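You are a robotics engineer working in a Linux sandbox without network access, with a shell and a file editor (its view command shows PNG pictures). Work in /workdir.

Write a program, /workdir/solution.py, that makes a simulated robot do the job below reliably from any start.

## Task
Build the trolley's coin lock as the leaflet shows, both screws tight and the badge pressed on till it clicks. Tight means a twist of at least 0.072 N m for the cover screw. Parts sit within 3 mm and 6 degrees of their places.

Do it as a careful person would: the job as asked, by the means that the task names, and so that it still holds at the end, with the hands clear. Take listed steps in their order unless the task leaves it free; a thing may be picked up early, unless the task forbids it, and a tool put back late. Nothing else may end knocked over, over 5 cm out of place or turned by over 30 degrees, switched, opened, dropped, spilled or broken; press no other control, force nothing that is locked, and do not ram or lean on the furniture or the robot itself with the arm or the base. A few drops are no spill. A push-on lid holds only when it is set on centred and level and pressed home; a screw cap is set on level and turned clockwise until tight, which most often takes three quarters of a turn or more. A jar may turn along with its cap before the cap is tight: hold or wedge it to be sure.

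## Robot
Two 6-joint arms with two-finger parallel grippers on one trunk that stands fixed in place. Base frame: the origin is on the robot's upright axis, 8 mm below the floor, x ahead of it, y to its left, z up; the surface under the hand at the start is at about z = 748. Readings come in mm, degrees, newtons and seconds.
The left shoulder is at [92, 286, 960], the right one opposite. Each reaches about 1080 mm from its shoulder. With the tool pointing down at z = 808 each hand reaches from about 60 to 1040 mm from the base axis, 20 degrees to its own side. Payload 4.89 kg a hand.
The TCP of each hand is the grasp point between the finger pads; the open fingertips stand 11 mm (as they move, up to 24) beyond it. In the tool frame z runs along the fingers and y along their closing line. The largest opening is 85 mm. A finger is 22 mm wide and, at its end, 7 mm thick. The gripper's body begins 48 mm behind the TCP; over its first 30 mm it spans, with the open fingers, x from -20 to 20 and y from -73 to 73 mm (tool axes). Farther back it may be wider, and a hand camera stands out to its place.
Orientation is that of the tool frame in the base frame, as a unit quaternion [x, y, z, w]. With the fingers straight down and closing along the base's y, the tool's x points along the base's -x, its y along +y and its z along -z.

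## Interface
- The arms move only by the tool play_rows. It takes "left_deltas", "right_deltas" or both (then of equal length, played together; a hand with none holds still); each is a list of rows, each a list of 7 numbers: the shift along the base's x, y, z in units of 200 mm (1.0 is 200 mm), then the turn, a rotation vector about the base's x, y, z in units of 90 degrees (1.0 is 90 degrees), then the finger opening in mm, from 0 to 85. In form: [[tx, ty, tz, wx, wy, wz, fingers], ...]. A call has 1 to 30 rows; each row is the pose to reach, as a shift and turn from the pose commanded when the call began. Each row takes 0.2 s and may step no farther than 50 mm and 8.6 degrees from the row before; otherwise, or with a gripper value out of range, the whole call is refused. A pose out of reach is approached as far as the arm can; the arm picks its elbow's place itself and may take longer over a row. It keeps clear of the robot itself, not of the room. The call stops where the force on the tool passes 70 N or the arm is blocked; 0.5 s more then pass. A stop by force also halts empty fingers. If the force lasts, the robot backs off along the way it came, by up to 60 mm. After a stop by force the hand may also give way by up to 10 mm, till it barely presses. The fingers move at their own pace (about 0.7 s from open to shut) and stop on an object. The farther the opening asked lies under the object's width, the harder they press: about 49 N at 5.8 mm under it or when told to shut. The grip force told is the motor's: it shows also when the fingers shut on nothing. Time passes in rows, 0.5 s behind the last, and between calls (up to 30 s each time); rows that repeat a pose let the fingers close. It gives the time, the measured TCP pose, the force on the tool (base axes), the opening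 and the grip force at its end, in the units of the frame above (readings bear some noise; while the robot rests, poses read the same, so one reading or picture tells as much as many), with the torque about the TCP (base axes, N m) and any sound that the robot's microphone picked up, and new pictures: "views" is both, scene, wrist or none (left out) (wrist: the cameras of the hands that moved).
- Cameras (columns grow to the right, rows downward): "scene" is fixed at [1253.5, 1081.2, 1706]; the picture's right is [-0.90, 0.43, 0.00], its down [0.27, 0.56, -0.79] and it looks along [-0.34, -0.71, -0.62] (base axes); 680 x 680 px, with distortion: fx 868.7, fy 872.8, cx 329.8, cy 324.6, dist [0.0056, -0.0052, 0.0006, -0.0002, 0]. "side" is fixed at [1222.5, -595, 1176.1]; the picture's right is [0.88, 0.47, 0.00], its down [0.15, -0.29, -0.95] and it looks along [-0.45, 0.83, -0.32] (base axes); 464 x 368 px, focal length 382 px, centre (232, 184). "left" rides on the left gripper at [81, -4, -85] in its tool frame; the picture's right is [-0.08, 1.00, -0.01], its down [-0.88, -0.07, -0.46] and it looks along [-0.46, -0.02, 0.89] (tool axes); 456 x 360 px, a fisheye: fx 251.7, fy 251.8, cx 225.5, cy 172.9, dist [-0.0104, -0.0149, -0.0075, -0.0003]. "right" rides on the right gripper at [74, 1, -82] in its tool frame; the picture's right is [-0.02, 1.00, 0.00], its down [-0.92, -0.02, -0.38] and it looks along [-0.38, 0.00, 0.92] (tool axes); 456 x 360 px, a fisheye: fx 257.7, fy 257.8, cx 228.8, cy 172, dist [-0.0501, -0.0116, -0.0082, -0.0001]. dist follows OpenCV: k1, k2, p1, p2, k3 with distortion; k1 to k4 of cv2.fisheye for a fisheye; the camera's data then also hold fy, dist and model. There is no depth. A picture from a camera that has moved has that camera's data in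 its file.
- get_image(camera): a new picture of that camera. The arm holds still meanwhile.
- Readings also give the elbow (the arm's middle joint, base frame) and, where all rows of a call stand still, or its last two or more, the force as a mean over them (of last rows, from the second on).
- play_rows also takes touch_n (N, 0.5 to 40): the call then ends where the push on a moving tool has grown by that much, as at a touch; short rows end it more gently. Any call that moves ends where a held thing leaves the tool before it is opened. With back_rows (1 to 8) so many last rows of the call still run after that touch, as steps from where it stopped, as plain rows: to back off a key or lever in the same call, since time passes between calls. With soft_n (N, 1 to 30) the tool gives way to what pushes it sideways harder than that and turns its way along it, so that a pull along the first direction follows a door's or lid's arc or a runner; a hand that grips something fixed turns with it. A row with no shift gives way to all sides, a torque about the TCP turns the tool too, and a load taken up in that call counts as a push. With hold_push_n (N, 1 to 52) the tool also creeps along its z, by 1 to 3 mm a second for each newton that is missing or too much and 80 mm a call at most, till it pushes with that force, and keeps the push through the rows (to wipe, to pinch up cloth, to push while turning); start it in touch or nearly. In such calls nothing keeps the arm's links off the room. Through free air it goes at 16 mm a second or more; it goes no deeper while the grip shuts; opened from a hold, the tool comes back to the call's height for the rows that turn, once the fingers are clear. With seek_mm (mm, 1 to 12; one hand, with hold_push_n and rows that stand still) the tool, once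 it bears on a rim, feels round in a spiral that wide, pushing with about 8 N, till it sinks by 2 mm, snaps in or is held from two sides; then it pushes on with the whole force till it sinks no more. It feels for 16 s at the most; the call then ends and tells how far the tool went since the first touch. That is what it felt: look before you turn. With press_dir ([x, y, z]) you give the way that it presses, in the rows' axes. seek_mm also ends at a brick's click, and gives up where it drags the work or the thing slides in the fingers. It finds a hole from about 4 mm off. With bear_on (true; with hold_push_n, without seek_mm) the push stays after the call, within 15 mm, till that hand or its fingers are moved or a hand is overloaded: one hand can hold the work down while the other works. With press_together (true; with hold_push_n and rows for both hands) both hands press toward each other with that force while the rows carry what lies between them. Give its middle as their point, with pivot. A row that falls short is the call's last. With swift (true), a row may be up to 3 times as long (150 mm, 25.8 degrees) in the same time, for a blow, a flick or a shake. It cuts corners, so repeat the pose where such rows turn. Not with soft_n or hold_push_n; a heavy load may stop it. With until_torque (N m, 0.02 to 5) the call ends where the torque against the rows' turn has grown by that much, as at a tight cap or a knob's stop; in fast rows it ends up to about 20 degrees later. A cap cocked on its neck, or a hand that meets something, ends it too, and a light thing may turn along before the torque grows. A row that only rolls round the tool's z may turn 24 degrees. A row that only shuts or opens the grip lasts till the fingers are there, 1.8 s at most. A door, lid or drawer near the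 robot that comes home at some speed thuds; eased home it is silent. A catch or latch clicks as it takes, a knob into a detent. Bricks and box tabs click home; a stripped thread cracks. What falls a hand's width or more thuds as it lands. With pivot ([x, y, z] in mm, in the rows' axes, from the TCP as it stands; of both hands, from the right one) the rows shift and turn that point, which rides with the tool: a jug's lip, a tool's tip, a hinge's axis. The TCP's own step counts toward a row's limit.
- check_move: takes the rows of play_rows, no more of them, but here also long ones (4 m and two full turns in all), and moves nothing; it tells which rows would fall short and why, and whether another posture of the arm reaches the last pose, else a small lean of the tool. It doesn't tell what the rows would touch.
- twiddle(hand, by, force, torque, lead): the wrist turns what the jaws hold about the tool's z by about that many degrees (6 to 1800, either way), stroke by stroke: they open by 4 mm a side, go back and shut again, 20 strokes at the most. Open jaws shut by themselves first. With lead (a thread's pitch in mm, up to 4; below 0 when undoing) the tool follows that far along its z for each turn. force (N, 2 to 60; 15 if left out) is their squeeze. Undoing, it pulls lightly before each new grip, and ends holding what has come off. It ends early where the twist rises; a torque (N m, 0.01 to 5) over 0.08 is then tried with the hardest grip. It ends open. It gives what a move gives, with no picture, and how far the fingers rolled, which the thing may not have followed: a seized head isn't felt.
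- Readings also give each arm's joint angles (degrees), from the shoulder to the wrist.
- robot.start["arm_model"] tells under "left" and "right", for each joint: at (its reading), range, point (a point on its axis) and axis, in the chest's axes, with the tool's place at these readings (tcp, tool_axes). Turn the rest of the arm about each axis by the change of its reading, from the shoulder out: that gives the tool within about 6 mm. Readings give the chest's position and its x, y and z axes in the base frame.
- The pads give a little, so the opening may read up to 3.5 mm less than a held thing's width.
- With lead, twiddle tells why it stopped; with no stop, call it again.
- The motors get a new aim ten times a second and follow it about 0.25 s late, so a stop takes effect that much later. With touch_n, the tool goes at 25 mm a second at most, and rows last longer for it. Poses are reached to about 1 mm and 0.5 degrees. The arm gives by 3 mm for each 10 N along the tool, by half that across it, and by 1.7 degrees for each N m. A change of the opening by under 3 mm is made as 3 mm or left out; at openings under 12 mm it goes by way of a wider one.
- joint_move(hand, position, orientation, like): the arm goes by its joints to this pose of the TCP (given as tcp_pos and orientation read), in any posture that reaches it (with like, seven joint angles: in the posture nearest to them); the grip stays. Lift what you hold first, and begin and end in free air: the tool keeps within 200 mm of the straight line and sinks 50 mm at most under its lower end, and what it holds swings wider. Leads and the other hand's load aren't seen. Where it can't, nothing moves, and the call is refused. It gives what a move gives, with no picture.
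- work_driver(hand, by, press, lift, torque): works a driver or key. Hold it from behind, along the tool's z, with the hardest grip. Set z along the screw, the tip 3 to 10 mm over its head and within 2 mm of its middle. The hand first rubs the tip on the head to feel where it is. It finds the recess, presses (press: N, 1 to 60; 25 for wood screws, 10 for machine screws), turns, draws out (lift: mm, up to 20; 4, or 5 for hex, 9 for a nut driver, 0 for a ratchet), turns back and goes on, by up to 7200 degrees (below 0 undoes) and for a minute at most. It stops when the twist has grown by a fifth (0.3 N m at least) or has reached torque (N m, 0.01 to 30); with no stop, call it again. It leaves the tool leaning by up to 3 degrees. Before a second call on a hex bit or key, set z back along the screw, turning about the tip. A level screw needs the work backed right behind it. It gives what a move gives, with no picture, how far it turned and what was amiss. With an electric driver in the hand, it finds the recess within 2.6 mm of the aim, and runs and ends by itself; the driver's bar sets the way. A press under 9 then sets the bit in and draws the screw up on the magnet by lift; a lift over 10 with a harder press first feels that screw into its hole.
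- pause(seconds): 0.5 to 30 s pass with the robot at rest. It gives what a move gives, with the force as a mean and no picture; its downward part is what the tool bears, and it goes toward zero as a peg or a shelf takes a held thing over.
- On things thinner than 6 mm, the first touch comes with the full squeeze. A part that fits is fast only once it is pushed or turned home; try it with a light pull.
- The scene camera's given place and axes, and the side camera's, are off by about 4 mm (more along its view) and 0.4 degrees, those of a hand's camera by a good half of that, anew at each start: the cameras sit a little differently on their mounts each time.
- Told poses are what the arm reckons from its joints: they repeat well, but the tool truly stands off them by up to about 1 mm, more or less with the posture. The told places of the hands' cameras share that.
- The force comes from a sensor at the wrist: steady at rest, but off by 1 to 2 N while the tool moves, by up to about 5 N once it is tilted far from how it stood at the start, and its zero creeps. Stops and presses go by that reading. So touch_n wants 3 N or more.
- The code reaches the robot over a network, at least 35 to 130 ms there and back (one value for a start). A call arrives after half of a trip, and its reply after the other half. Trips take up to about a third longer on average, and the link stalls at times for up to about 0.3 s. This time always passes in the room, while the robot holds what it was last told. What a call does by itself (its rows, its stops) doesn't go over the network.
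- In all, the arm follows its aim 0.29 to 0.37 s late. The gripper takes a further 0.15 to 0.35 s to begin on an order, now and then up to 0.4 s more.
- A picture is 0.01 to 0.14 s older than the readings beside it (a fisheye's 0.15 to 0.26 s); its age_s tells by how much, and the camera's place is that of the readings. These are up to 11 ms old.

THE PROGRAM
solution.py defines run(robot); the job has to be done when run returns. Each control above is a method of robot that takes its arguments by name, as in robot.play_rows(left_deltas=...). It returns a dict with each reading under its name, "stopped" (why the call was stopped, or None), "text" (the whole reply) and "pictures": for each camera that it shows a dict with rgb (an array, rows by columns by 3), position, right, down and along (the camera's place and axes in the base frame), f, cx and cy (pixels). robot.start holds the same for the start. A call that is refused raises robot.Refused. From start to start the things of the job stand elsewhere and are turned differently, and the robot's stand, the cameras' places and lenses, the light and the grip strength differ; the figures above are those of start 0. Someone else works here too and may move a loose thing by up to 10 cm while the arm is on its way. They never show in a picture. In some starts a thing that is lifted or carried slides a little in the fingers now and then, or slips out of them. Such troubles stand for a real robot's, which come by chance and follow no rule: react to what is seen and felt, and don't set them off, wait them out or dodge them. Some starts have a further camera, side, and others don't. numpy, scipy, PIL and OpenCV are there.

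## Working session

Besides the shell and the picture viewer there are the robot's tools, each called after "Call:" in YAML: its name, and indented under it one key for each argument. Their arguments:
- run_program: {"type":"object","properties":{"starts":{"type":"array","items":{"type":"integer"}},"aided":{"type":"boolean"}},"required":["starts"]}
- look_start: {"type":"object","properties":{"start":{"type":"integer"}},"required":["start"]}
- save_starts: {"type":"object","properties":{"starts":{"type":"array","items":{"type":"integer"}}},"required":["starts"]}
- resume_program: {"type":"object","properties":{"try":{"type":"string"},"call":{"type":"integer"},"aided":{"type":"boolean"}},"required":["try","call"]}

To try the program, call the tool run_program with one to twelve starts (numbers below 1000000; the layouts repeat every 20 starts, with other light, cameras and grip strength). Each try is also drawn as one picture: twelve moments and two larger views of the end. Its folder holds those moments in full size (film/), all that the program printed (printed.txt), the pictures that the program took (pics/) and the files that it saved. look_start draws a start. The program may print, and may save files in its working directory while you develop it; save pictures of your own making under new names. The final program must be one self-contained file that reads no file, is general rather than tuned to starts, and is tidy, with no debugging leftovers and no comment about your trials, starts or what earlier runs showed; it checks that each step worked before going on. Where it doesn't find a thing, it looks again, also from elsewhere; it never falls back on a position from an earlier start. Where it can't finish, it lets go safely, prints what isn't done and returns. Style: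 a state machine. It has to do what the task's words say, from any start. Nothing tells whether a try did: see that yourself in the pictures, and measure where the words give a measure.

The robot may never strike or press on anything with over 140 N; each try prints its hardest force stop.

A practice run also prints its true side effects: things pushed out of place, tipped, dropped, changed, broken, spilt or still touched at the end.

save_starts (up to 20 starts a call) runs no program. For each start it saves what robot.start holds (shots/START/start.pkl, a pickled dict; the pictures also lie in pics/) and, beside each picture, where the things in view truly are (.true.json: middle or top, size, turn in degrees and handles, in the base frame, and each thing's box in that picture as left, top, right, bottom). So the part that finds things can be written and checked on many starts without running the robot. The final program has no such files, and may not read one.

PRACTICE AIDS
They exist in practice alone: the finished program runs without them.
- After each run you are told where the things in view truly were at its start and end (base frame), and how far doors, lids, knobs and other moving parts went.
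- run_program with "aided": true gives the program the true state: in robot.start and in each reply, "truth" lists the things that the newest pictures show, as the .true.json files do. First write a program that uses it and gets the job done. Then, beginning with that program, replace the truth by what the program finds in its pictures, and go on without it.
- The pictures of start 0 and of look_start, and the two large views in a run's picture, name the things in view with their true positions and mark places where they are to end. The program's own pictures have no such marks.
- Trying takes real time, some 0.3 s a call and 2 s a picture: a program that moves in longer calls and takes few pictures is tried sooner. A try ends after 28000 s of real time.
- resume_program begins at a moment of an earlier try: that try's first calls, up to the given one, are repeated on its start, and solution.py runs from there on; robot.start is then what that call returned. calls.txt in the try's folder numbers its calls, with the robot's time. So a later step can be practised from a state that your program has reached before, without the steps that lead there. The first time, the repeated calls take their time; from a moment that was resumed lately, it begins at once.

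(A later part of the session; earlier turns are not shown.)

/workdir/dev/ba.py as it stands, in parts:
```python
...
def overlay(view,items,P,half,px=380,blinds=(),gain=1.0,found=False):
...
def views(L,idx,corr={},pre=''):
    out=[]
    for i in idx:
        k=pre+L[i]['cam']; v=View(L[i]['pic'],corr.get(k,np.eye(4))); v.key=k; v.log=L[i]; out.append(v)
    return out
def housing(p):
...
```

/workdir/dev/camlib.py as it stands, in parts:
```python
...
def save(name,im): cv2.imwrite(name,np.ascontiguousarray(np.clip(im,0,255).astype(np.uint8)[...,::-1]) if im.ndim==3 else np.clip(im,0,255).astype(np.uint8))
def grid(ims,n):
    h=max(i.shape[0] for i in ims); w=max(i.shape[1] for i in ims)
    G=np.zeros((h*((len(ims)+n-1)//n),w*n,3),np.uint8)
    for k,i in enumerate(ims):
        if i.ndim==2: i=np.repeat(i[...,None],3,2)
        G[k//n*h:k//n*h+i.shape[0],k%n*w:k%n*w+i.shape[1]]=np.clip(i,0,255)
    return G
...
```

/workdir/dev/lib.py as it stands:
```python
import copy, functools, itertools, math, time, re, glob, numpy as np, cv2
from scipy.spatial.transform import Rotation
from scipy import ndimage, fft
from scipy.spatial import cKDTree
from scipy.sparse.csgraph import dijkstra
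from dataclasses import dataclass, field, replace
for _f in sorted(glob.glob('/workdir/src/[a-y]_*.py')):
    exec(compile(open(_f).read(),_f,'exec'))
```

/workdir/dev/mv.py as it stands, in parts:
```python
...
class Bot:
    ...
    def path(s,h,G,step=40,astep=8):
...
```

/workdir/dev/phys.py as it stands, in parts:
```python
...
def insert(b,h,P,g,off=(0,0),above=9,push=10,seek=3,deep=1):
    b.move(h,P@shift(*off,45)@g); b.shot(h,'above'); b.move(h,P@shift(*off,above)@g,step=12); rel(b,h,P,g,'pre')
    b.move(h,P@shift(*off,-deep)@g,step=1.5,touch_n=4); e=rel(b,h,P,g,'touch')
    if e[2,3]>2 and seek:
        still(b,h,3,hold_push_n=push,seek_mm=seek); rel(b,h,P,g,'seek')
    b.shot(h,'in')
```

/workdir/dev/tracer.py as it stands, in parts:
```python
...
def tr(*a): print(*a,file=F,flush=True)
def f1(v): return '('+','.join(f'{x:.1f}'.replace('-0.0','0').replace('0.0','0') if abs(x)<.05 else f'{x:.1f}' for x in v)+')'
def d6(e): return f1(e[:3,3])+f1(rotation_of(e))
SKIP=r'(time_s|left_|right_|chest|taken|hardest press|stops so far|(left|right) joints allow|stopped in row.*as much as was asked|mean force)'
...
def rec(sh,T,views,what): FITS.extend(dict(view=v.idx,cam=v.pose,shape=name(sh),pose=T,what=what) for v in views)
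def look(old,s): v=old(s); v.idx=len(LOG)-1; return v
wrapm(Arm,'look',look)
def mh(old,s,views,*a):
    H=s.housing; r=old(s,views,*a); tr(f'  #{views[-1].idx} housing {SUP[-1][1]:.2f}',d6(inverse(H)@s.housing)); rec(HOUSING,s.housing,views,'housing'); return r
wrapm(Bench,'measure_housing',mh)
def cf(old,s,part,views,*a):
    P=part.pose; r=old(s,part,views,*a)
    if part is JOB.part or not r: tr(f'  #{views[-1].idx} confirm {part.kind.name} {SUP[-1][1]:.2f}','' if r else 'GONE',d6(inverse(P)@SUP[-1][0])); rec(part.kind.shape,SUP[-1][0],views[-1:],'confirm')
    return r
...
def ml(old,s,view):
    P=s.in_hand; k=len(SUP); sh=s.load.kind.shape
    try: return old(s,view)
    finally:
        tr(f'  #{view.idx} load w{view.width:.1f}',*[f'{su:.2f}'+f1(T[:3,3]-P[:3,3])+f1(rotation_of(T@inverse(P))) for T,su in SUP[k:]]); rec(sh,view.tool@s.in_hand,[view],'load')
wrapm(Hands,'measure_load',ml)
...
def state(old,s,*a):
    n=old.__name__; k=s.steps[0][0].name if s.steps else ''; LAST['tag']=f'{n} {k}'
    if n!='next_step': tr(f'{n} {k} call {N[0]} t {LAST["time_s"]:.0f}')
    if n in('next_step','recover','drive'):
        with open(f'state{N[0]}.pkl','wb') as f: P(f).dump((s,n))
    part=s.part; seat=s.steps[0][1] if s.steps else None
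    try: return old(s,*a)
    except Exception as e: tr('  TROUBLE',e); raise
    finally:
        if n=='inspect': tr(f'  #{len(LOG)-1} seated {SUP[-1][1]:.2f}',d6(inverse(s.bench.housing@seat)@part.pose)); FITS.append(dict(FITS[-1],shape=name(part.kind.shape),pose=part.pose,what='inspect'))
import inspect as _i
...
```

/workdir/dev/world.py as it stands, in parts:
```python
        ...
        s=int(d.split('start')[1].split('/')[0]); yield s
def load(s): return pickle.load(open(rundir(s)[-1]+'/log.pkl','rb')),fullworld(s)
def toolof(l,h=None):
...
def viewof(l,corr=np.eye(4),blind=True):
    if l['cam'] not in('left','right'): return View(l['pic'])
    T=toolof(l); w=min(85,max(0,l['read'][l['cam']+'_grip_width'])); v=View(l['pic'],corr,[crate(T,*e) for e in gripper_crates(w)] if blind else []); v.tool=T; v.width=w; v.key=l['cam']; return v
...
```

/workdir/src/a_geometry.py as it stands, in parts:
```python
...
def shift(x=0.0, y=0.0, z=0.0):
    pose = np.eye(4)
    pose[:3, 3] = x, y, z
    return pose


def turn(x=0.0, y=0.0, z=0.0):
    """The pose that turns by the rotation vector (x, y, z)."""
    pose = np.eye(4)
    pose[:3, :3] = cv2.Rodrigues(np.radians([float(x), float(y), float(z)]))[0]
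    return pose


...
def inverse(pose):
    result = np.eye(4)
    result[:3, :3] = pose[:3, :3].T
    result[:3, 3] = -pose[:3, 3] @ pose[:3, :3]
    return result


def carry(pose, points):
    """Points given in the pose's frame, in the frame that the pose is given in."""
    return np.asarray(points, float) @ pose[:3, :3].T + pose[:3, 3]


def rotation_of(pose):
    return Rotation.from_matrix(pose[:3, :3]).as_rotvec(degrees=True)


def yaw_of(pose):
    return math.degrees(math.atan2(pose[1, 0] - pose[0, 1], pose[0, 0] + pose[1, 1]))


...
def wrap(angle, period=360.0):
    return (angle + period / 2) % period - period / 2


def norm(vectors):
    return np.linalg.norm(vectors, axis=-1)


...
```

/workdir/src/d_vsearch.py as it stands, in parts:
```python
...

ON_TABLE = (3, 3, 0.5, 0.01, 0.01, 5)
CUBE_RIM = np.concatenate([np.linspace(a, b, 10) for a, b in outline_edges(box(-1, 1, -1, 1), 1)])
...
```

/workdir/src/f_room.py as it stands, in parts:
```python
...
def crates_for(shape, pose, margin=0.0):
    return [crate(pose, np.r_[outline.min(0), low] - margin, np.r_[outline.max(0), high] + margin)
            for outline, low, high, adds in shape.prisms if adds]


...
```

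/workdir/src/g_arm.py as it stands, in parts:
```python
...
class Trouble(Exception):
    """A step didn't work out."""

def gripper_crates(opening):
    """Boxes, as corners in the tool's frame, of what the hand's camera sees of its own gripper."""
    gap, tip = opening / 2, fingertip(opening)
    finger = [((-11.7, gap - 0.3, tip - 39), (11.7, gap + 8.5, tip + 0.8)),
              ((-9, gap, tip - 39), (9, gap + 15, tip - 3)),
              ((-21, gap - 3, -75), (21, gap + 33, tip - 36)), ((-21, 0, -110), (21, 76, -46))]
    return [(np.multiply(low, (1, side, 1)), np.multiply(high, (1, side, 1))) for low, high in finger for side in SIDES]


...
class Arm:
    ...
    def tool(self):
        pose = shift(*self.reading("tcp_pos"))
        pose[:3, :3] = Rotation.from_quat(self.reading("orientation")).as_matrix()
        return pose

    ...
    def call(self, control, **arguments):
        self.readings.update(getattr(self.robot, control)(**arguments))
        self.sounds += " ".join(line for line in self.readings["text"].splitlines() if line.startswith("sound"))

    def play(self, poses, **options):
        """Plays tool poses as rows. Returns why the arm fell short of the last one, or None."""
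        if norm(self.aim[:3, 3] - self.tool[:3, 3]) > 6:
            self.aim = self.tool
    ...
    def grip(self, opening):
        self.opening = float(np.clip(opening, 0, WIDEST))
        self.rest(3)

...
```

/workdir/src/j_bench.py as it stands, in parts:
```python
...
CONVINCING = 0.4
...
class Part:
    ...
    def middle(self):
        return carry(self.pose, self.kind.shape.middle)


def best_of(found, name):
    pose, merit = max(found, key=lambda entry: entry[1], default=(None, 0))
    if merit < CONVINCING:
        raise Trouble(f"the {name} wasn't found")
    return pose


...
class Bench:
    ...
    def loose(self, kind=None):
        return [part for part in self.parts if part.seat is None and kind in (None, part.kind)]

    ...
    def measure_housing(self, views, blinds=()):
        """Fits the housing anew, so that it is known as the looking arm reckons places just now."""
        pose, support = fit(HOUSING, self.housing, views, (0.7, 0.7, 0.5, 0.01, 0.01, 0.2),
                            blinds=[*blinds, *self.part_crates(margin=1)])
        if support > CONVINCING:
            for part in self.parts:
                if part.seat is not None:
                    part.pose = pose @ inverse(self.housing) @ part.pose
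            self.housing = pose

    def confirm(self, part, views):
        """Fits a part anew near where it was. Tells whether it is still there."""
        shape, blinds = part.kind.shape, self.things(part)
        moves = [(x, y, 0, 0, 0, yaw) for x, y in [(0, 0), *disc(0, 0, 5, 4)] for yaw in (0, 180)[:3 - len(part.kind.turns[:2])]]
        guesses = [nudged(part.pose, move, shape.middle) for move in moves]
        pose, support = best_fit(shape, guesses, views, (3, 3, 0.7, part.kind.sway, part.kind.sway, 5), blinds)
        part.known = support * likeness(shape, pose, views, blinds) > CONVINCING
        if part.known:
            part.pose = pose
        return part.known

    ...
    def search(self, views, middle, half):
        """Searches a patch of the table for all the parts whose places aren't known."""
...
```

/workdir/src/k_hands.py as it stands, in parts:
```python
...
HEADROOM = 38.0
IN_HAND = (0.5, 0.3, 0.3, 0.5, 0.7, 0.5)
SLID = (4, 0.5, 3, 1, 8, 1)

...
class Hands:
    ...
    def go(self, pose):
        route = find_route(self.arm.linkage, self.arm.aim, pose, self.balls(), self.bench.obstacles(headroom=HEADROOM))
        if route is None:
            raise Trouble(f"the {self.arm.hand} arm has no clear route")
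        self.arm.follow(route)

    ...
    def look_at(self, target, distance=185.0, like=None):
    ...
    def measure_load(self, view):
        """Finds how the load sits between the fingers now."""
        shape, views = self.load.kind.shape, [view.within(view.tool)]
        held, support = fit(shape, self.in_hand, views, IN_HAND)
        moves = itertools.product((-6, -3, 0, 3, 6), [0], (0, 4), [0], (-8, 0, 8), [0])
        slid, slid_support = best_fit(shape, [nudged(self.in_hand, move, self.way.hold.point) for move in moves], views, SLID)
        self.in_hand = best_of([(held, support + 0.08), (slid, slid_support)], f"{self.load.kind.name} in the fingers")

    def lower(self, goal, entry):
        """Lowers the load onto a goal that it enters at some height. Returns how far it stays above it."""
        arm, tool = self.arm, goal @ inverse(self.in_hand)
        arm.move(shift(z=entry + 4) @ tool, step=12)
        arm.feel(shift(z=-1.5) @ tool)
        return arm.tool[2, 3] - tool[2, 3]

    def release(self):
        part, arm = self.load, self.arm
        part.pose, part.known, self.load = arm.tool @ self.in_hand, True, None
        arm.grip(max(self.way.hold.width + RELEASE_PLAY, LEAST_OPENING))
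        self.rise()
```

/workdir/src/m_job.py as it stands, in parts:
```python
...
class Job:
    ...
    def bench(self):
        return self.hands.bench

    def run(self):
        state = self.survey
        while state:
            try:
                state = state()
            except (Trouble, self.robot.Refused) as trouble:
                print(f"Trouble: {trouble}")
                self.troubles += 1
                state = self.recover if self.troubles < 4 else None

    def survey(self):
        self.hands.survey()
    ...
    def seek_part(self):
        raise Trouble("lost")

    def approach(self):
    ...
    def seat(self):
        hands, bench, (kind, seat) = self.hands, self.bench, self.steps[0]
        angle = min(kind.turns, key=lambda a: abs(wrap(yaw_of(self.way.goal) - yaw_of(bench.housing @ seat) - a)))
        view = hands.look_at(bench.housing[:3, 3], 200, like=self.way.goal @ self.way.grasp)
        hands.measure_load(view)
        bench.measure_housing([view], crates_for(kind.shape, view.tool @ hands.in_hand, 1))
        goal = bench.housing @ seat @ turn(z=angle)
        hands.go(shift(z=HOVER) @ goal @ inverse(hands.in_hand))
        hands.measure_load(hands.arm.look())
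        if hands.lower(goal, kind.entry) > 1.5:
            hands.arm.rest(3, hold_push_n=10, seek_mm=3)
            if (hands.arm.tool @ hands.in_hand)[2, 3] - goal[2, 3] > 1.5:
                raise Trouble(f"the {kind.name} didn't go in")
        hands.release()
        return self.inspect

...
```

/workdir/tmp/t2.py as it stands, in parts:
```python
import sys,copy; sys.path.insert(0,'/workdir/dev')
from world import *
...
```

```bash
cd /workdir && cat runs/015_start42/trace.txt; cat > dev/show.py <<'E'
"show.py run idx[:half] ... -> tmp/a.png ; idx alone = overlay of fits, idxf = full picture"
import sys; sys.path.insert(0,'/workdir/dev')
from world import *
import lib
d=sorted(glob.glob(f'/workdir/runs/*{sys.argv[1]}'))[-1]; L=pickle.load(open(d+'/log.pkl','rb')); FI=pickle.load(open(d+'/fits.pkl','rb')); ims=[]; px=330
for a in sys.argv[2:]:
    m=re.match(r'(\d+)([fhn]?):?(\d*)',a); i=int(m[1]); v=viewof(L[i]); fs=[f for f in FI if f['view']==i]
    v.rgb=(255*(v.rgb/255.)**.7).astype(np.uint8)
    if m[2]=='f' or not fs: im=cv2.resize(v.rgb,(px,px*v.rgb.shape[0]//v.rgb.shape[1]),interpolation=cv2.INTER_AREA)
    else:
        f=[f for f in fs if (f['what']=='housing')==(m[2]=='h')] or fs; f=f[-1]; v.pose=f['cam']; sh=getattr(lib,f['shape'])
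        im=overlay(v,[] if m[2]=='n' else [(sh,f['pose'])],carry(f['pose'],sh.middle),float(m[3] or sh.radius*1.3+6),px=px)
    im=np.ascontiguousarray(im); cv2.putText(im,a,(3,14),0,.5,(255,255,0),1); ims.append(im)
save('/workdir/tmp/a.png',grid(ims,min(4,len(ims))))
E
python3 dev/show.py 015_start42 15 16 17 18 19 20 21 22 23 24 25f 30f
```

```text
survey chain anchor call 2 t 0
  search cover[668 401]24/0 drawer[884 201]-17/0 badge[843 515]-21/0 plate[892 -37]48/0 anchor[ 888 -154]24/0 slide[801  -5]27/0 pawl[843 100]33/0 pawl[727  54]-9/0
  #16 housing 0.79 (0.2,0.2,0.8)(0,0,0.1)
plan chain anchor call 38 t 96
approach chain anchor call 38 t 96
  #17 confirm chain anchor 0.76  (0.4,-0.8,0.6)(0,0,1.0)
  #18 confirm chain anchor 0.79  (-0.8,0.1,0.1)(0,0,0)
  #18 confirm chain anchor 0.77  (0.7,0,-1.3)(0,0,0)
  take right cost 0 stance [ 899 -150  762   25    0    0] (0, 0, 11.5)
  w 16.0/16 F 49.4 (0,0,-0.6)
seat chain anchor call 47 t 120
  #19 load w16.0 0.59(-0.4,0,-0.3)(0,-0.5,0.2) 0.64(-1.8,-0.1,0.3)(0.2,-4.1,0.2)
  #19 housing 0.77 (-0.2,-0.3,-0.2)(0,0,0)
  #20 load w16.0 0.53(0,0,-0.1)(0,-0.2,0.1) 0.63(1.0,-0.1,-3.1)(0.2,-0.1,0.3)
  lower (-0.3,0,2.6)(0.3,0.1,0) F (-1.3,-0.2,1.5)
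    > the right tool went since the first touch: [-1.0, -0.7, 0.0]
    > stopped in row 3 (right hand): it sank and bears again, or is held from two sides
  TROUBLE the chain anchor didn't go in
recover chain anchor call 54 t 138
seat chain anchor call 55 t 140
  #21 load w16.0 0.59(0.7,-0.2,0.4)(0,0.3,0.2) 0.63(-2.7,-0.3,3.7)(0.1,-3.6,-0.3)
  #21 housing 0.78 (0,0,0)(0,0,0)
  #22 load w16.0 0.61(-0.7,0,-0.4)(0.1,-0.3,0) 0.64(-0.4,-0.2,-0.9)(0.7,-0.3,0.2)
  lower (-0.3,-0.2,6.5)(0,-0.2,0) F (-1.2,0.2,0.4)
    > the right tool went since the first touch: [-0.8, -0.9, -4.2]
    > stopped in row 3 (right hand): it sank and bears again, or is held from two sides
  TROUBLE the chain anchor didn't go in
recover chain anchor call 62 t 158
seat chain anchor call 63 t 160
  #23 load w16.0 0.61(1.0,0,0.5)(0,0.5,0.3) 0.64(-2.1,0.1,3.5)(-0.1,-3.2,-0.1)
  #23 housing 0.77 (-0.2,0.1,0)(0,0,0)
  #24 load w16.0 0.59(0.1,-0.2,0)(0,-0.1,-0.3) 0.64(0.8,-0.4,-0.8)(0.8,3.3,-0.4)
  lower (-0.7,-0.5,6.5)(-0.2,0.1,0.3) F (-1.3,-0.2,0.6)
    > the right tool went since the first touch: [-1.3, -1.0, -4.8]
    > stopped in row 3 (right hand): it sank and bears again, or is held from two sides
  TROUBLE the chain anchor didn't go in
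recover chain anchor call 70 t 180
seat chain anchor call 71 t 182
  #25 load w16.0 0.62(-0.2,0.1,0)(0,0.2,0.2) 0.64(-3.9,0.3,3.3)(0,-4.4,-0.7)
  #25 housing 0.78 (0,0,0)(0,0,0)
  #26 load w16.0 0.61(0.1,0,-0.1)(0,-0.2,-0.1) 0.64(-1.8,-0.2,0.6)(0.6,-4.6,0.1)
  lower (-0.1,-0.4,6.8)(0,-0.1,0) F (-1.2,0.2,1.1)
    > the right tool went since the first touch: [-2.1, -1.1, -5.2]
    > stopped in row 3 (right hand): it sank and bears again, or is held from two sides
  release (-1.9,-0.7,1.4)(0.1,-0.3,0) F (-1.2,-0.3,1.9)
inspect chain anchor call 80 t 203
  #27 housing 0.77 (0,-0.1,0.2)(0,0,0)
  #27 seated 0.68 (-0.3,-0.5,-2.4)(0.1,1.4,0.1)
plan locking slide call 82 t 206
approach locking slide call 82 t 206
  #28 confirm locking slide 0.91  (0.1,-1.2,-0.4)(0,0,0)
  #29 confirm locking slide 0.82  (1.0,-0.1,0)(0,0,-0.3)
  #29 confirm locking slide 0.84  (-1.1,0.1,1.7)(0,0,0.1)
  take left cost 0 stance [795  -8 762  27   0   0] (-7, 0, 11.5)
  w 10.0/10 F 48.3 (-0.2,0,0.1)
seat locking slide call 91 t 230
    > stopped in row 4 (left hand): the held thing left the tool
  TROUBLE the left arm was stopped (stopped in row 4 (left hand): the held thing left the tool; the commanded pose is now the measured one)
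recover locking slide call 92 t 232
seat locking slide call 93 t 234
  #30 load w2.4 0.05(0,0,0)(0,0,0) 0.26(-1.6,-0.6,-1.5)(0.2,-12.7,-0.6)
  TROUBLE the locking slide in the fingers wasn't found
recover locking slide call 95 t 237
seat locking slide call 96 t 239
  #31 load w2.4 0.08(-0.1,0,0)(0,0,0) 0.22(4.0,-0.6,2.8)(-0.3,5.1,-0.7)
  TROUBLE the locking slide in the fingers wasn't found
recover locking slide call 98 t 241
seat locking slide call 99 t 244
  #32 load w2.4 0.07(0,-0.1,0)(0,0,-0.1) 0.11(0,-0.1,3.9)(-0.2,-1.8,-0.2)
  TROUBLE the locking slide in the fingers wasn't found
END calls 101 pics 33 t 245 real 253
```

View /workdir/tmp/a.png

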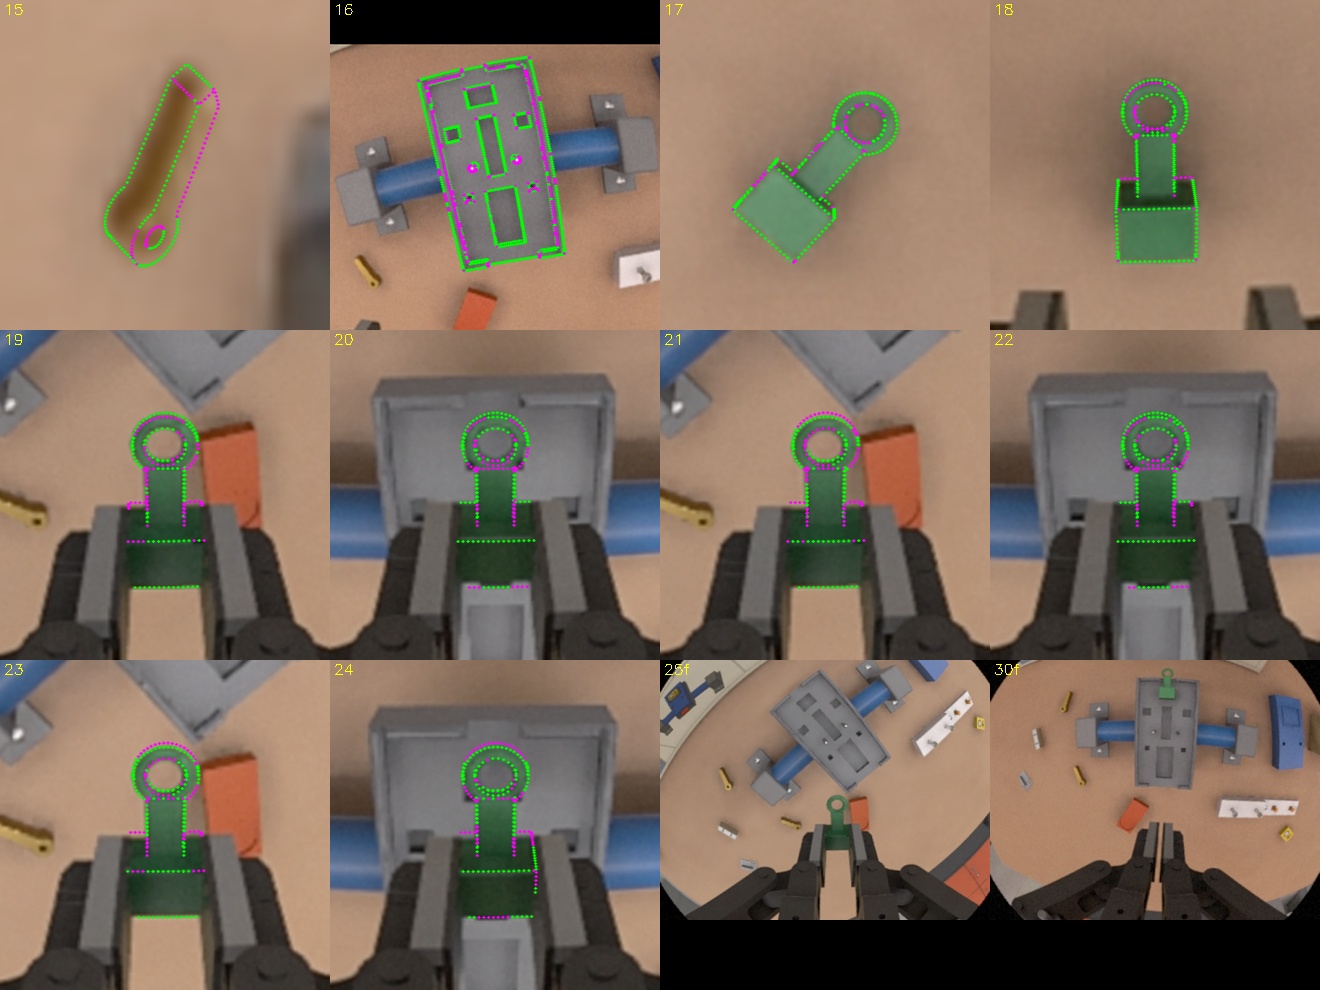

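```bash
cd /workdir && python3 - <<'E'
p='src/k_hands.py'; s=open(p).read()
s=s.replace('''        self.in_hand = best_of([(held, support + 0.08), (slid, slid_support)], f"{self.load.kind.name} in the fingers")''','''        self.in_hand = max([(held, support + 0.2), (slid, slid_support)], key=lambda entry: entry[1])[0]''')
s=s.replace("IN_HAND = (0.5, 0.3, 0.3, 0.5, 0.7, 0.5)\nSLID = (4, 0.5, 3, 1, 8, 1)","IN_HAND = (0.3, 0.1, 0.05, 0.1, 0.1, 0.3)\nSLID = (4, 0.3, 0.5, 0.3, 3, 0.5)")
s=s.replace('''        part, arm = self.load, self.arm
        part.pose, part.known, self.load = arm.tool @ self.in_hand, True, None
        arm.grip(''','''        part, arm = self.load, self.arm
        part.pose, part.known, self.load = arm.tool @ self.in_hand, True, None
        arm.grip(''')
open(p,'w').write(s)
p='src/g_arm.py'; s=open(p).read()
s=s.replace('''def gripper_crates(''','''class Slipped(Trouble):
    """The held thing has left the fingers."""


def gripper_crates(''')
s=s.replace('''        self.sounds += " ".join(line for line in self.readings["text"].splitlines() if line.startswith("sound"))
''','''        self.sounds += " ".join(line for line in self.readings["text"].splitlines() if line.startswith("sound"))
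        if "left the tool" in (self.readings["stopped"] or ""):
            self.aim = self.tool
            raise Slipped(f"what the {self.hand} hand held slipped out")
''')
open(p,'w').write(s)
p='src/j_bench.py'; s=open(p).read()
s=s.replace("(3, 3, 0.7, part.kind.sway","(3, 3, 0.05, part.kind.sway").replace('''            self.housing = pose

''','''            self.housing = pose
        return support > CONVINCING

''').replace('''            for part in self.parts:
                if part.seat is not None:
                    part.pose = pose @ inverse(self.housing) @ part.pose
''','''            for part in self.parts:
                part.pose = (shift(*(pose - self.housing)[:3, 3]) if part.seat is None else pose @ inverse(self.housing)) @ part.pose
''')
open(p,'w').write(s)
p='src/d_vsearch.py'; s=open(p).read().replace("ON_TABLE = (3, 3, 0.5,","ON_TABLE = (3, 3, 0.01,"); open(p,'w').write(s)
p='src/m_job.py'; s=open(p).read()
s=s.replace('''        view = hands.look_at(bench.housing[:3, 3], 200, like=self.way.goal @ self.way.grasp)
        hands.measure_load(view)
        bench.measure_housing([view], crates_for(kind.shape, view.tool @ hands.in_hand, 1))
        goal = bench.housing @ seat @ turn(z=angle)
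        hands.go(shift(z=HOVER) @ goal @ inverse(hands.in_hand))
        hands.measure_load(hands.arm.look())
        if hands.lower(goal, kind.entry) > 1.5:''','''        hands.go(shift(z=HOVER) @ self.way.goal @ inverse(hands.in_hand))
        view = hands.arm.look()
        hands.measure_load(view)
        bench.measure_housing([view], crates_for(kind.shape, view.tool @ hands.in_hand, 1))
        goal = bench.housing @ seat @ turn(z=angle)
        if hands.lower(goal, kind.entry) > 1.0:''')
s=s.replace('''                self.troubles += 1
''','''                self.troubles += 1
                if isinstance(trouble, Slipped):
                    self.part.pose, self.hands.load = self.hands.arm.tool @ self.hands.in_hand, None
''')
s=s.replace('''        raise Trouble("lost")
''','''        part = self.bench.loose(self.steps[0][0])[0]
        spot = np.r_[part.middle[:2], self.bench.table]
        self.hands.arm.opening = WIDEST
        self.bench.search([self.hands.look_at(spot, 260)], spot, 180)
        if not part.known:
            raise Trouble("lost")
        return self.plan
''')
open(p,'w').write(s)
p='dev/tracer.py'; s=open(p).read()
s=s.replace('''for T,su in SUP[k:]]); rec''','''for T,su in SUP[k:] if su>SUP[k][1]+.1 or T is SUP[k][0]],tru(s.load.kind,view.tool@P,view.tool)); rec''')
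s=s.replace('''def look(old,s)''','''def tru(kind,T,frame):
    m=carry(T,kind.shape.middle); c=[t for t in LAST.get('truth',[]) if t['name']==kind.name or t['name']=='electric cross '+kind.name]
    if not c: return ''
    t=min(c,key=lambda t:norm(t['centre']-m)); return 'true'+f1((t['centre']-m)@frame[:3,:3])+f"y{wrap(t['yaw']-90-yaw_of(T),180):.0f}t{t.get('tilt')}"
def look(old,s)''')
s=s.replace("d6(inverse(s.bench.housing@seat)@part.pose));","d6(inverse(s.bench.housing@seat)@part.pose),tru(part.kind,s.bench.housing@seat,s.bench.housing));")
s=s.replace("if part is JOB.part or not r:","if part is JOB.part and len(views)>1 or not r:")
s=s.replace("if n!='next_step': tr(","if n not in('next_step','approach','seat','inspect'): tr(")
s=s.replace("r=old(s,views,*a); tr(f'  #{views[-1].idx} housing {SUP[-1][1]:.2f}',d6(inverse(H)@s.housing)); rec","r=old(s,views,*a); (SUP[-1][1]<.55 or norm((H-s.housing)[:3,3])>.7) and tr(f'  #{views[-1].idx} housing {SUP[-1][1]:.2f}',d6(inverse(H)@s.housing)); rec")
s=s.replace("def d6(e): return f1(e[:3,3])+f1(rotation_of(e))","def d6(e): return f1(e[:3,3])+(f1(rotation_of(e)) if norm(rotation_of(e))>1 else '')")
open(p,'w').write(s)
E
```

```text
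(no output)
```

Call:
run_program:
  starts: [42,45]
  aided: true

```text
start 42: the program ran to its end; ended at 243 s after 109 calls; force stops 0; side effects: none; picture: runs/016_start42/film.png
truly, at the start (base frame, mm): coin drawer middle [884.0, 201.0, 739.0], turned 73.0 degrees; locking slide middle [801.0, -5.0, 739.0], turned -63.0 degrees; chain anchor middle [889.0, -154.0, 739.0], turned 115.0 degrees; pawl buffer middle [799.0, 437.0, 743.0], turned 104.0 degrees; pawl middle [843.0, 100.0, 737.0], turned 122.0 degrees; pawl buffer middle [788.0, 481.0, 743.0], turned 104.0 degrees; pawl middle [728.0, 54.0, 737.0], turned 81.0 degrees; guide plate middle [893.0, -37.0, 737.0], turned 137.0 degrees; lock cover middle [669.0, 400.0, 745.0], turned 114.0 degrees; cover screw middle [820.0, 350.0, 751.0], turned 104.0 degrees; cover screw middle [810.0, 393.0, 751.0], turned 104.0 degrees; coin badge middle [843.0, 515.0, 737.0], turned 69.0 degrees; electric cross screwdriver middle [627.0, 516.0, 891.0], turned 104.0 degrees; leaflet middle [527.0, 96.0, 869.0], turned 97.0 degrees; way bar (green end pushed in: it drives in; red: o middle [631.0, 517.0, 840.0], slid to 5.0 (shut -5.0, open 5.0); cross screwdriver middle [604.0, 598.0, 833.0], turned 104.0 degrees
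truly, at the end (base frame, mm): coin drawer middle [884.0, 201.0, 739.0], turned 73.0 degrees; locking slide middle [727.0, 213.0, 794.0], turned 104.0 degrees; chain anchor middle [685.0, 203.0, 794.0], turned 104.0 degrees; pawl buffer middle [714.0, 232.0, 795.0], turned 108.0 degrees; pawl middle [843.0, 100.0, 737.0], turned 122.0 degrees; pawl buffer middle [788.0, 481.0, 743.0], turned 104.0 degrees; pawl middle [728.0, 54.0, 737.0], turned 81.0 degrees; guide plate middle [893.0, -37.0, 737.0], turned 137.0 degrees; lock cover middle [669.0, 400.0, 745.0], turned 114.0 degrees; cover screw middle [820.0, 350.0, 751.0], turned 104.0 degrees; cover screw middle [810.0, 393.0, 751.0], turned 104.0 degrees; coin badge middle [843.0, 515.0, 737.0], turned 69.0 degrees; electric cross screwdriver middle [627.0, 516.0, 891.0], turned 104.0 degrees; way bar (green end pushed in: it drives in; red: o middle [631.0, 517.0, 840.0], slid to 5.0 (shut -5.0, open 5.0); electric cross screwdriver shaft middle [626.0, 516.0, 787.0], turned to 0.0 degrees (shut 0.0, open 360.0); cross screwdriver middle [604.0, 598.0, 833.0], turned 104.0 degrees
truly, parts that move: way bar (green end pushed in: it drives in; red: o slides from -5 (shut) to 5 (open) mm: 5 at the start, 5 to 5 on the way, 5 at the end; electric cross screwdriver shaft turns from 0 (shut) to 360 (open) degrees: 0 at the start, 0 to 0 on the way, 0 at the end
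Trouble: lost
Trouble: lost
Trouble: lost
Trouble: lost

start 45: the program ran to its end; ended at 461 s after 220 calls; force stops 0; side effects: none; picture: runs/016_start45/film.png
truly, at the start (base frame, mm): coin drawer middle [871.0, -27.0, 752.0], turned 51.0 degrees; locking slide middle [662.0, -147.0, 752.0], turned -112.0 degrees; chain anchor middle [827.0, 471.0, 752.0], turned -156.0 degrees; pawl buffer middle [834.0, 369.0, 756.0], turned 99.0 degrees; pawl middle [796.0, -17.0, 750.0], turned 56.0 degrees; pawl buffer middle [827.0, 414.0, 756.0], turned 99.0 degrees; pawl middle [850.0, 59.0, 750.0], turned -71.0 degrees; guide plate middle [912.0, -224.0, 750.0], turned 79.0 degrees; lock cover middle [718.0, 354.0, 759.0], turned 102.0 degrees; cover screw middle [848.0, 281.0, 765.0], turned 99.0 degrees; cover screw middle [841.0, 325.0, 765.0], turned 99.0 degrees; coin badge middle [771.0, -88.0, 750.0], turned -174.0 degrees; electric cross screwdriver middle [668.0, 461.0, 904.0], turned 99.0 degrees; way bar (green end pushed in: it drives in; red: o middle [672.0, 462.0, 853.0], slid to 5.0 (shut -5.0, open 5.0); cross screwdriver middle [652.0, 545.0, 846.0], turned 99.0 degrees; electric cross screwdriver shaft middle [667.0, 461.0, 800.0], turned to 0.0 degrees (shut 0.0, open 360.0)
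truly, at the end (base frame, mm): coin drawer middle [871.0, -27.0, 752.0], turned 51.0 degrees; locking slide middle [745.0, 152.0, 807.0], turned 99.0 degrees; chain anchor middle [702.0, 145.0, 807.0], turned 100.0 degrees; pawl buffer middle [730.0, 171.0, 808.0], turned 99.0 degrees; pawl middle [742.0, 165.0, 810.0], turned 99.0 degrees; pawl buffer middle [738.0, 129.0, 808.0], turned 98.0 degrees; pawl middle [746.0, 140.0, 810.0], turned 99.0 degrees; guide plate middle [744.0, 151.0, 820.0], turned 99.0 degrees; lock cover middle [718.0, 354.0, 759.0], turned 102.0 degrees; cover screw middle [848.0, 281.0, 765.0], turned 99.0 degrees; cover screw middle [841.0, 325.0, 765.0], turned 99.0 degrees; coin badge middle [771.0, -88.0, 750.0], turned -174.0 degrees; stock carton middle [623.0, -366.0, 802.0], turned 146.0 degrees; leaflet middle [535.0, 112.0, 881.0], turned 105.0 degrees
truly, parts that move: way bar (green end pushed in: it drives in; red: o slides from -5 (shut) to 5 (open) mm: 5 at the start, 5 to 5 on the way, 5 at the end; electric cross screwdriver shaft turns from 0 (shut) to 360 (open) degrees: 0 at the start, 0 to 0 on the way, 0 at the end
Trouble: lost
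Trouble: the left arm was stopped (out of reach)
Trouble: the left arm was stopped (out of reach)
Trouble: the left arm was stopped (out of reach)
```

```bash
cd /workdir && tail -n +3 runs/016_start42/trace.txt | cut -c1-170;  tail -n +3 runs/016_start45/trace.txt | grep -v "sank and bears" | cut -c1-170
```

```text
  #16 housing 0.79 (0.1,-0.1,0.9)
plan chain anchor call 38 t 94
  #18 confirm chain anchor 0.77  (0.4,0.1,0)
  take right cost 0 stance [ 899 -150  762   25    0    0] (0, 0, 11.5)
  w 16.0/16 F 49.2 (-0.2,0,-0.1)
  #19 load w16.0 0.51(-0.1,0,0)(0,0,0.1) 0.62(-0.5,0,-1.2)(0,-5.1,0.2) true(-0.5,0,-0.1)y0t0
  lower (-0.1,-0.2,-0.5) F (-1.0,-0.6,3.6)
  release (-0.1,-0.2,-0.5) F (-1.0,-0.6,3.6)
  #20 seated 0.73 (0,-0.3,-2.5)(0,1.5,0) true(0.9,-0.3,-0.4)y0t0
plan locking slide call 55 t 132
  #22 confirm locking slide 0.82  (0.1,0,0)
  take left cost 0 stance [ 808   -2  763 -153    0    0] (-7, 0, 11.5)
  w 10.0/10 F 55.8 (-0.1,0,-0.5)
  #23 load w10.0 0.47(0.3,0,0)(0,0,0) 0.69(-1.9,0.1,4.6)(-0.1,3.0,0.1) true(0,0.4,1.4)y0t3
  lower (0,0.3,1.8) F (0.1,-0.5,0.4)
    > the left tool went since the first touch: [2.5, -0.2, -5.1]
    > stopped in row 3 (left hand): it sank and bears again, or is held from two sides
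  release (2.6,-0.2,-3.3) F (-0.3,0.2,1.7)
  #24 seated 0.92 (0,-0.1,-2.6) true(-0.6,-0.6,0)y0t0
plan pawl buffer call 75 t 183
  #25 confirm coin drawer 0.80 GONE (0.2,-0.4,0)
  search drawer MISSING
  #26 confirm pawl buffer 0.61  (0.6,0.2,0)
  take left cost 0 stance [799 437 769  14   0   0] (0, 0, 13.5)
  w 8.0/8 F 82.9 (-0.9,0,-0.2)
  #27 load w8.0 0.28(0.2,0,0)(0,0,0) 0.65(-4.1,-0.7,4.2)(0,-4.0,0) true(0,0.5,-0.6)y0t1
  lower (0.5,-0.2,0.2) F (-0.5,0.3,0.6)
  release (0.5,-0.2,0.2) F (-0.5,0.3,0.6)
  #28 seated 0.50 (-1.1,-0.1,-0.3) true(3.2,0,0.6)y4t62
plan pawl buffer call 91 t 213
  #30 confirm pawl buffer 0.64 GONE (-0.8,0.7,0)
plan pawl buffer call 95 t 219
seek_part pawl buffer call 95 t 219
  search buffer MISSING drawer MISSING
  TROUBLE lost
recover pawl buffer call 97 t 222
plan pawl buffer call 99 t 227
seek_part pawl buffer call 99 t 227
  search buffer MISSING drawer[822 350]104/0
  TROUBLE lost
recover pawl buffer call 101 t 228
plan pawl buffer call 103 t 234
seek_part pawl buffer call 103 t 234
  search buffer MISSING
  TROUBLE lost
recover pawl buffer call 105 t 236
plan pawl buffer call 107 t 241
seek_part pawl buffer call 107 t 241
  search buffer MISSING
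  TROUBLE lost
END calls 109 pics 35 t 243 real 238
  #16 housing 0.79 (0.1,-0.1,1.0)
plan chain anchor call 38 t 92
  #18 confirm chain anchor 0.69  (0,-0.2,0)
  take left cost 8 stance [822 479 776 -66   6   2] (0, 0, 11.5)
  w 16.0/16 F 95.5 (0.3,0,-0.4)
  #19 load w16.0 0.48(0,0,0)(0,0,0) 0.62(-3.2,0.1,3.6)(-0.1,1.2,0) true(0.9,-0.4,-1.1)y0t0
  lower (0,-0.4,-0.4) F (0.3,-0.1,2.1)
  release (0,-0.4,-0.4) F (0.3,-0.1,2.1)
  #20 seated 0.71 (0.2,0.3,0.9)(-0.6,-0.2,1.9) true(0.5,0.1,0.6)y1t0
plan locking slide call 54 t 125
  #22 confirm locking slide 0.80  (0.1,0,0)
  take right cost 1 stance [ 668 -150  775  157    0    0] (-7, 0, 11.5)
  w 10.0/10 F 53.0 (0.1,0,-0.2)
  #23 load w10.0 0.62(-0.4,0,0)(0,0,0) 0.72(-1.0,0.4,0.4)(-0.1,-0.3,0.6) true(-1.1,-0.8,-1.7)y-0t0
  lower (0.5,0,-0.3) F (-0.2,-1.0,3.2)
  release (0.5,0,-0.3) F (-0.2,-1.0,3.2)
  #24 seated 0.91 (-0.1,-0.2,-2.1) true(0.1,-0.3,1.0)y-0t0
plan pawl buffer call 74 t 172
  #26 confirm pawl buffer 0.66  (0.5,0.3,0)
  take left cost 0 stance [833 369 781   9   0   0] (0, 0, 13.5)
  w 8.0/8 F 95.2 (0.2,0,0)
  #27 load w8.0 0.33(0.3,0,0)(0,0,0) 0.54(-1.6,0.3,0)(0,-8.4,0) true(-1.1,-0.1,-1.1)y-0t1
  #27 housing 0.67 (-0.1,-0.7,0.4)
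  lower (0.5,0.1,3.6) F (0.1,0.6,0.4)
    > the left tool went since the first touch: [-0.7, 0.1, -3.5]
  release (1.0,0.4,-0.1)(0,-2.2,0.1) F (0.6,0.8,0.6)
  #28 seated 0.74 (0.2,0.3,-0.8)(0,-2.2,0.3) true(0.7,0.4,1.1)y-0t0
plan pawl buffer call 92 t 216
  #30 confirm pawl buffer 0.64  (0.5,0.4,0)
  take left cost 1 stance [825 413 781  10   0   0] (0, 0, 13.5)
  w 8.0/8 F 95.3 (0.2,0,0.3)
  #31 load w8.0 0.35(0.3,0,0)(0,0,0) 0.54(-4.2,0.3,3.8)(-0.1,-6.5,0) true(-1.8,0,-1.3)y-0t3
  lower (-0.5,0,-0.4) F (-1.0,0.4,2.5)
  release (-0.5,0,-0.4) F (-1.0,0.4,2.5)
  #32 seated 0.87 (0.1,-0.2,-0.9) true(1.7,0.1,0.8)y-1t0
plan pawl call 108 t 246
  #33 confirm coin drawer 0.86 GONE (-0.3,-0.3,0)
  search drawer MISSING
  #34 confirm pawl 0.76  (0.1,-0.1,0)
  take left cost 9 stance [799 -11 774  56   7  -5] (-12, 7, 8)
  w 36.0/36 F 31.9 (-0.2,0,0.1)
  #35 load w36.0 0.73(0.6,0.1,0)(0,0,0.1) true(0.2,-0.7,-0.8)y-0t0
  lower (0.3,-0.2,0.2) F (0,-0.2,0.9)
  release (0.3,-0.2,0.2) F (0,-0.2,0.9)
  #36 seated 0.91 (0.4,0.6,-2.3) true(1.6,1.2,0.9)y-0t0
plan pawl call 124 t 275
  #38 confirm pawl 0.80  (0.2,0,0)
  take left cost 9 stance [847  65 772 -71   0   0] (-12, -7, 8)
  w 36.0/36 F 27.6 (0.4,0,-0.1)
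  #39 load w36.0 0.77(0,0,0)(0,0,0.1) true(-0.2,-1.1,-1.1)y-0t0
  lower (-0.1,0.4,-0.1) F (0,0.1,2.8)
  release (-0.1,0.4,-0.1) F (0,0.1,2.8)
  #40 seated 0.90 (0,0.8,-2.3) true(1.2,1.2,0.7)y-0t0
plan guide plate call 142 t 316
  #42 confirm guide plate 0.80  (0.2,0,0)
  take right cost 0 stance [ 908 -223  772  -11    0    0] (-15, 0, 7)
  w 2.4/2 F 88.9 (0.3,0,-0.1)
  #43 load w2.4 0.51(0,0,0)(0,0,0) true(-1.2,-0.2,-0.8)y-0t0
  #43 housing 0.75 (0.2,0.7,0.2)
  lower (0.7,0.1,-0.3) F (0,-0.4,2.6)
  release (0.7,0.1,-0.3) F (0,-0.4,2.6)
  #44 housing 0.76 (-0.2,0.5,-0.6)
  #44 seated 0.79 (0.6,-0.4,0.8)(-1.3,0.2,-0.5) true(1.1,-1.3,1.2)y-1t0
plan coin drawer call 159 t 355
seek_part coin drawer call 159 t 355
  search drawer[870 -27]-39/0
plan coin drawer call 161 t 358
  #46 confirm coin drawer 0.82 GONE (0.7,-0.1,0)
  search drawer MISSING
plan coin drawer call 164 t 370
seek_part coin drawer call 164 t 370
  search drawer[870 -28]-39/0
plan coin drawer call 166 t 373
  #48 confirm coin drawer 0.81 GONE (-0.1,0.3,0)
  search drawer MISSING
plan coin drawer call 168 t 376
seek_part coin drawer call 168 t 376
  search drawer[871 -28]-39/0
plan coin drawer call 170 t 380
  #50 confirm coin drawer 0.83 GONE (-0.3,-0.3,0)
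  search drawer MISSING
plan coin drawer call 172 t 383
seek_part coin drawer call 172 t 383
  search drawer[871 -28]-39/0
plan coin drawer call 174 t 386
  #52 confirm coin drawer 0.83 GONE (-0.2,-0.2,0)
  search drawer MISSING
plan coin drawer call 176 t 390
seek_part coin drawer call 176 t 390
  search drawer[871 -28]-39/0
plan coin drawer call 178 t 393
  #54 confirm coin drawer 0.84 GONE (-0.2,-0.2,0)
  search drawer MISSING
plan coin drawer call 180 t 396
seek_part coin drawer call 180 t 396
  search drawer[871 -28]-39/0
plan coin drawer call 182 t 400
  #56 confirm coin drawer 0.82 GONE (-0.1,-0.2,0)
  search drawer MISSING
plan coin drawer call 184 t 403
seek_part coin drawer call 184 t 403
  search drawer[871 -28]-39/0
plan coin drawer call 186 t 407
  #58 confirm coin drawer 0.83 GONE (0.2,-0.2,0)
  search drawer MISSING
plan coin drawer call 188 t 411
seek_part coin drawer call 188 t 411
  search drawer[871 -28]-39/0
plan coin drawer call 190 t 414
  #60 confirm coin drawer 0.82 GONE (0,-0.4,0)
  search drawer MISSING
plan coin drawer call 192 t 417
seek_part coin drawer call 192 t 417
  search drawer[870 -28]-39/0
plan coin drawer call 194 t 420
  #62 confirm coin drawer 0.82 GONE (-0.1,0.1,0)
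  search drawer MISSING
plan coin drawer call 196 t 423
seek_part coin drawer call 196 t 423
  search drawer[871 -28]-39/0
plan coin drawer call 198 t 426
  #64 confirm coin drawer 0.84 GONE (-0.1,-0.2,0)
  search drawer MISSING
plan coin drawer call 200 t 429
seek_part coin drawer call 200 t 429
  search drawer[871 -28]-38/0
plan coin drawer call 202 t 432
  #66 confirm coin drawer 0.83 GONE (0,0.2,0)
  search drawer MISSING
plan coin drawer call 204 t 435
seek_part coin drawer call 204 t 435
  search drawer[870 -28]-39/0
plan coin drawer call 206 t 438
  #68 confirm coin drawer 0.84 GONE (-0.1,0.3,0)
  search drawer MISSING
plan coin drawer call 208 t 441
seek_part coin drawer call 208 t 441
  search drawer[870 -28]-39/0
plan coin drawer call 210 t 444
  #70 confirm coin drawer 0.84 GONE (0.2,0.1,0)
  search drawer MISSING
plan coin drawer call 212 t 448
seek_part coin drawer call 212 t 448
  search drawer MISSING
  TROUBLE lost
recover coin drawer call 214 t 451
    > left hand out of reach, approached as far as the arm can: row 5 (row 5: joint 3 at its end (1 is at the shoulder); short by 8.0 mm and 0.0 degrees)
  TROUBLE the left arm was stopped (out of reach)
recover coin drawer call 216 t 455
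    > left hand out of reach, approached as far as the arm can: row 3 (row 3: joint 3 at its end (1 is at the shoulder); short by 11.0 mm and 0.0 degrees)
  TROUBLE the left arm was stopped (out of reach)
recover coin drawer call 218 t 458
    > left hand out of reach, approached as far as the arm can: row 3 (row 3: joint 3 at its end (1 is at the shoulder); short by 11.0 mm and 0.0 degrees)
  TROUBLE the left arm was stopped (out of reach)
END calls 220 pics 72 t 461 real 449
```

```bash
cd /workdir && python3 dev/show.py 016_start42 23n 23 26:20 27n:20 27:20 28n:25 30n:20 30:20; cp tmp/a.png tmp/b.png; python3 dev/show.py 016_start45 27:20 31:20 35 43; python3 -c "
import cv2,numpy as np; cv2.imwrite('tmp/a.png',np.vstack([cv2.imread('tmp/b.png'),cv2.imread('tmp/a.png')]))"; sed -n 80,92p runs/016_start42/calls.txt | cut -c1-200
```

```text
80 193.3 s play_rows
81 194.8 s play_rows
82 196.9 s play_rows
83 199.2 s play_rows
84 202.1 s play_rows
85 202.3 s get_image
86 204.4 s play_rows
87 207.0 s play_rows
88 208.7 s play_rows
89 211.0 s play_rows
90 213.0 s play_rows
91 213.1 s get_image
92 217.2 s play_rows
```

View /workdir/tmp/a.png

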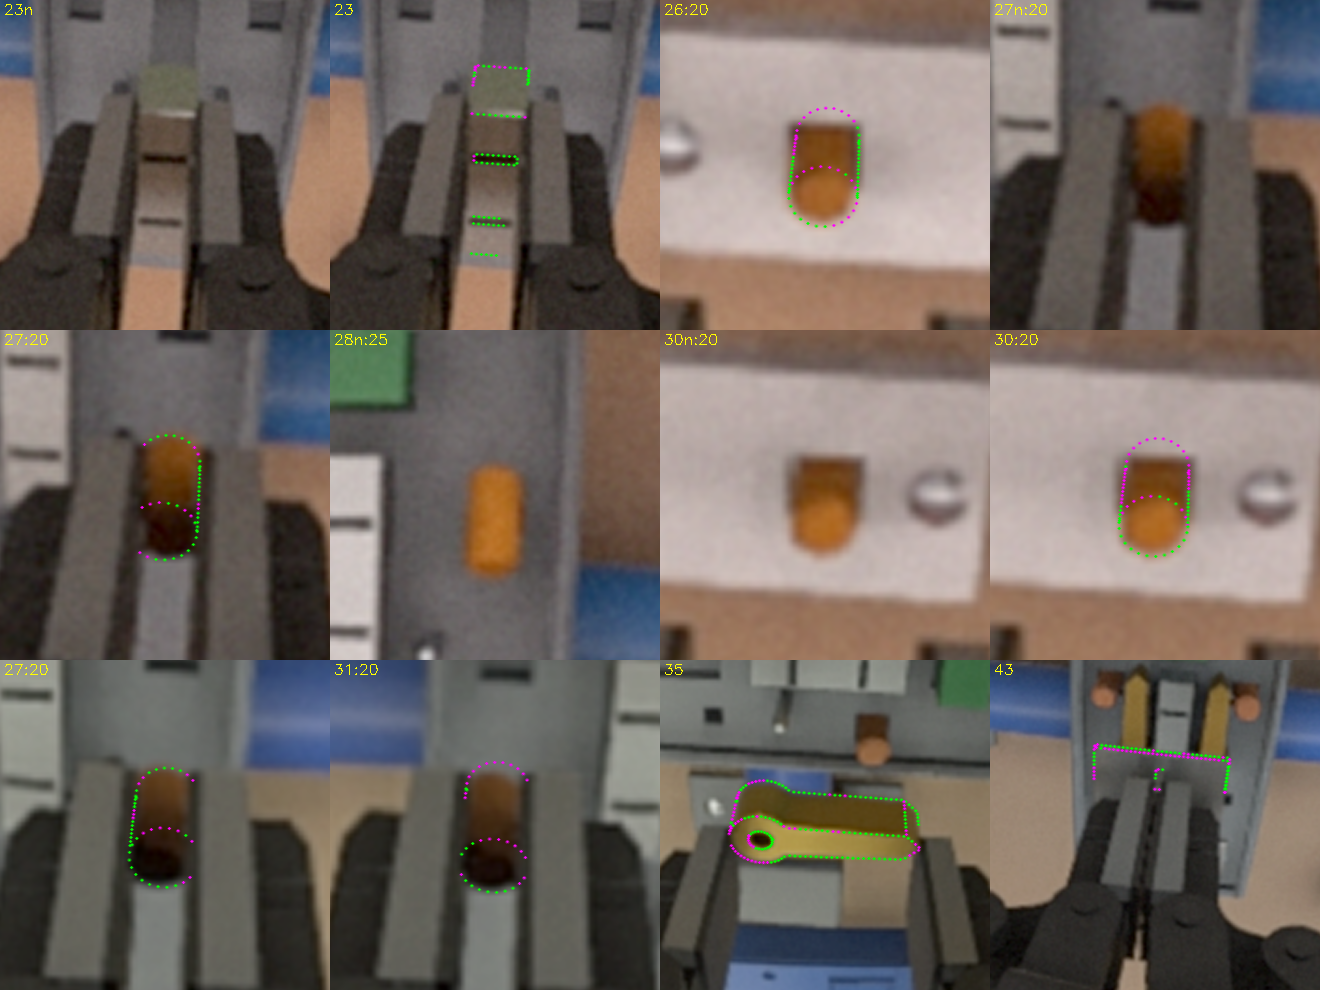

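```bash
cd /workdir && cat > solution.py <<'E'
import sys; sys.path.insert(0,'/workdir/dev')
from lib import *
def run(robot):
    rd=dict(robot.start)
    r=robot.get_image(camera='left'); print(rd['left_tcp_pos'],rd['left_force'],rd['left_grip_width'],rd['stopped'],[(t['centre'],t['tilt']) for t in r['truth'] if t['name']=='pawl buffer'][:2])
E
```

```text
(no output)
```

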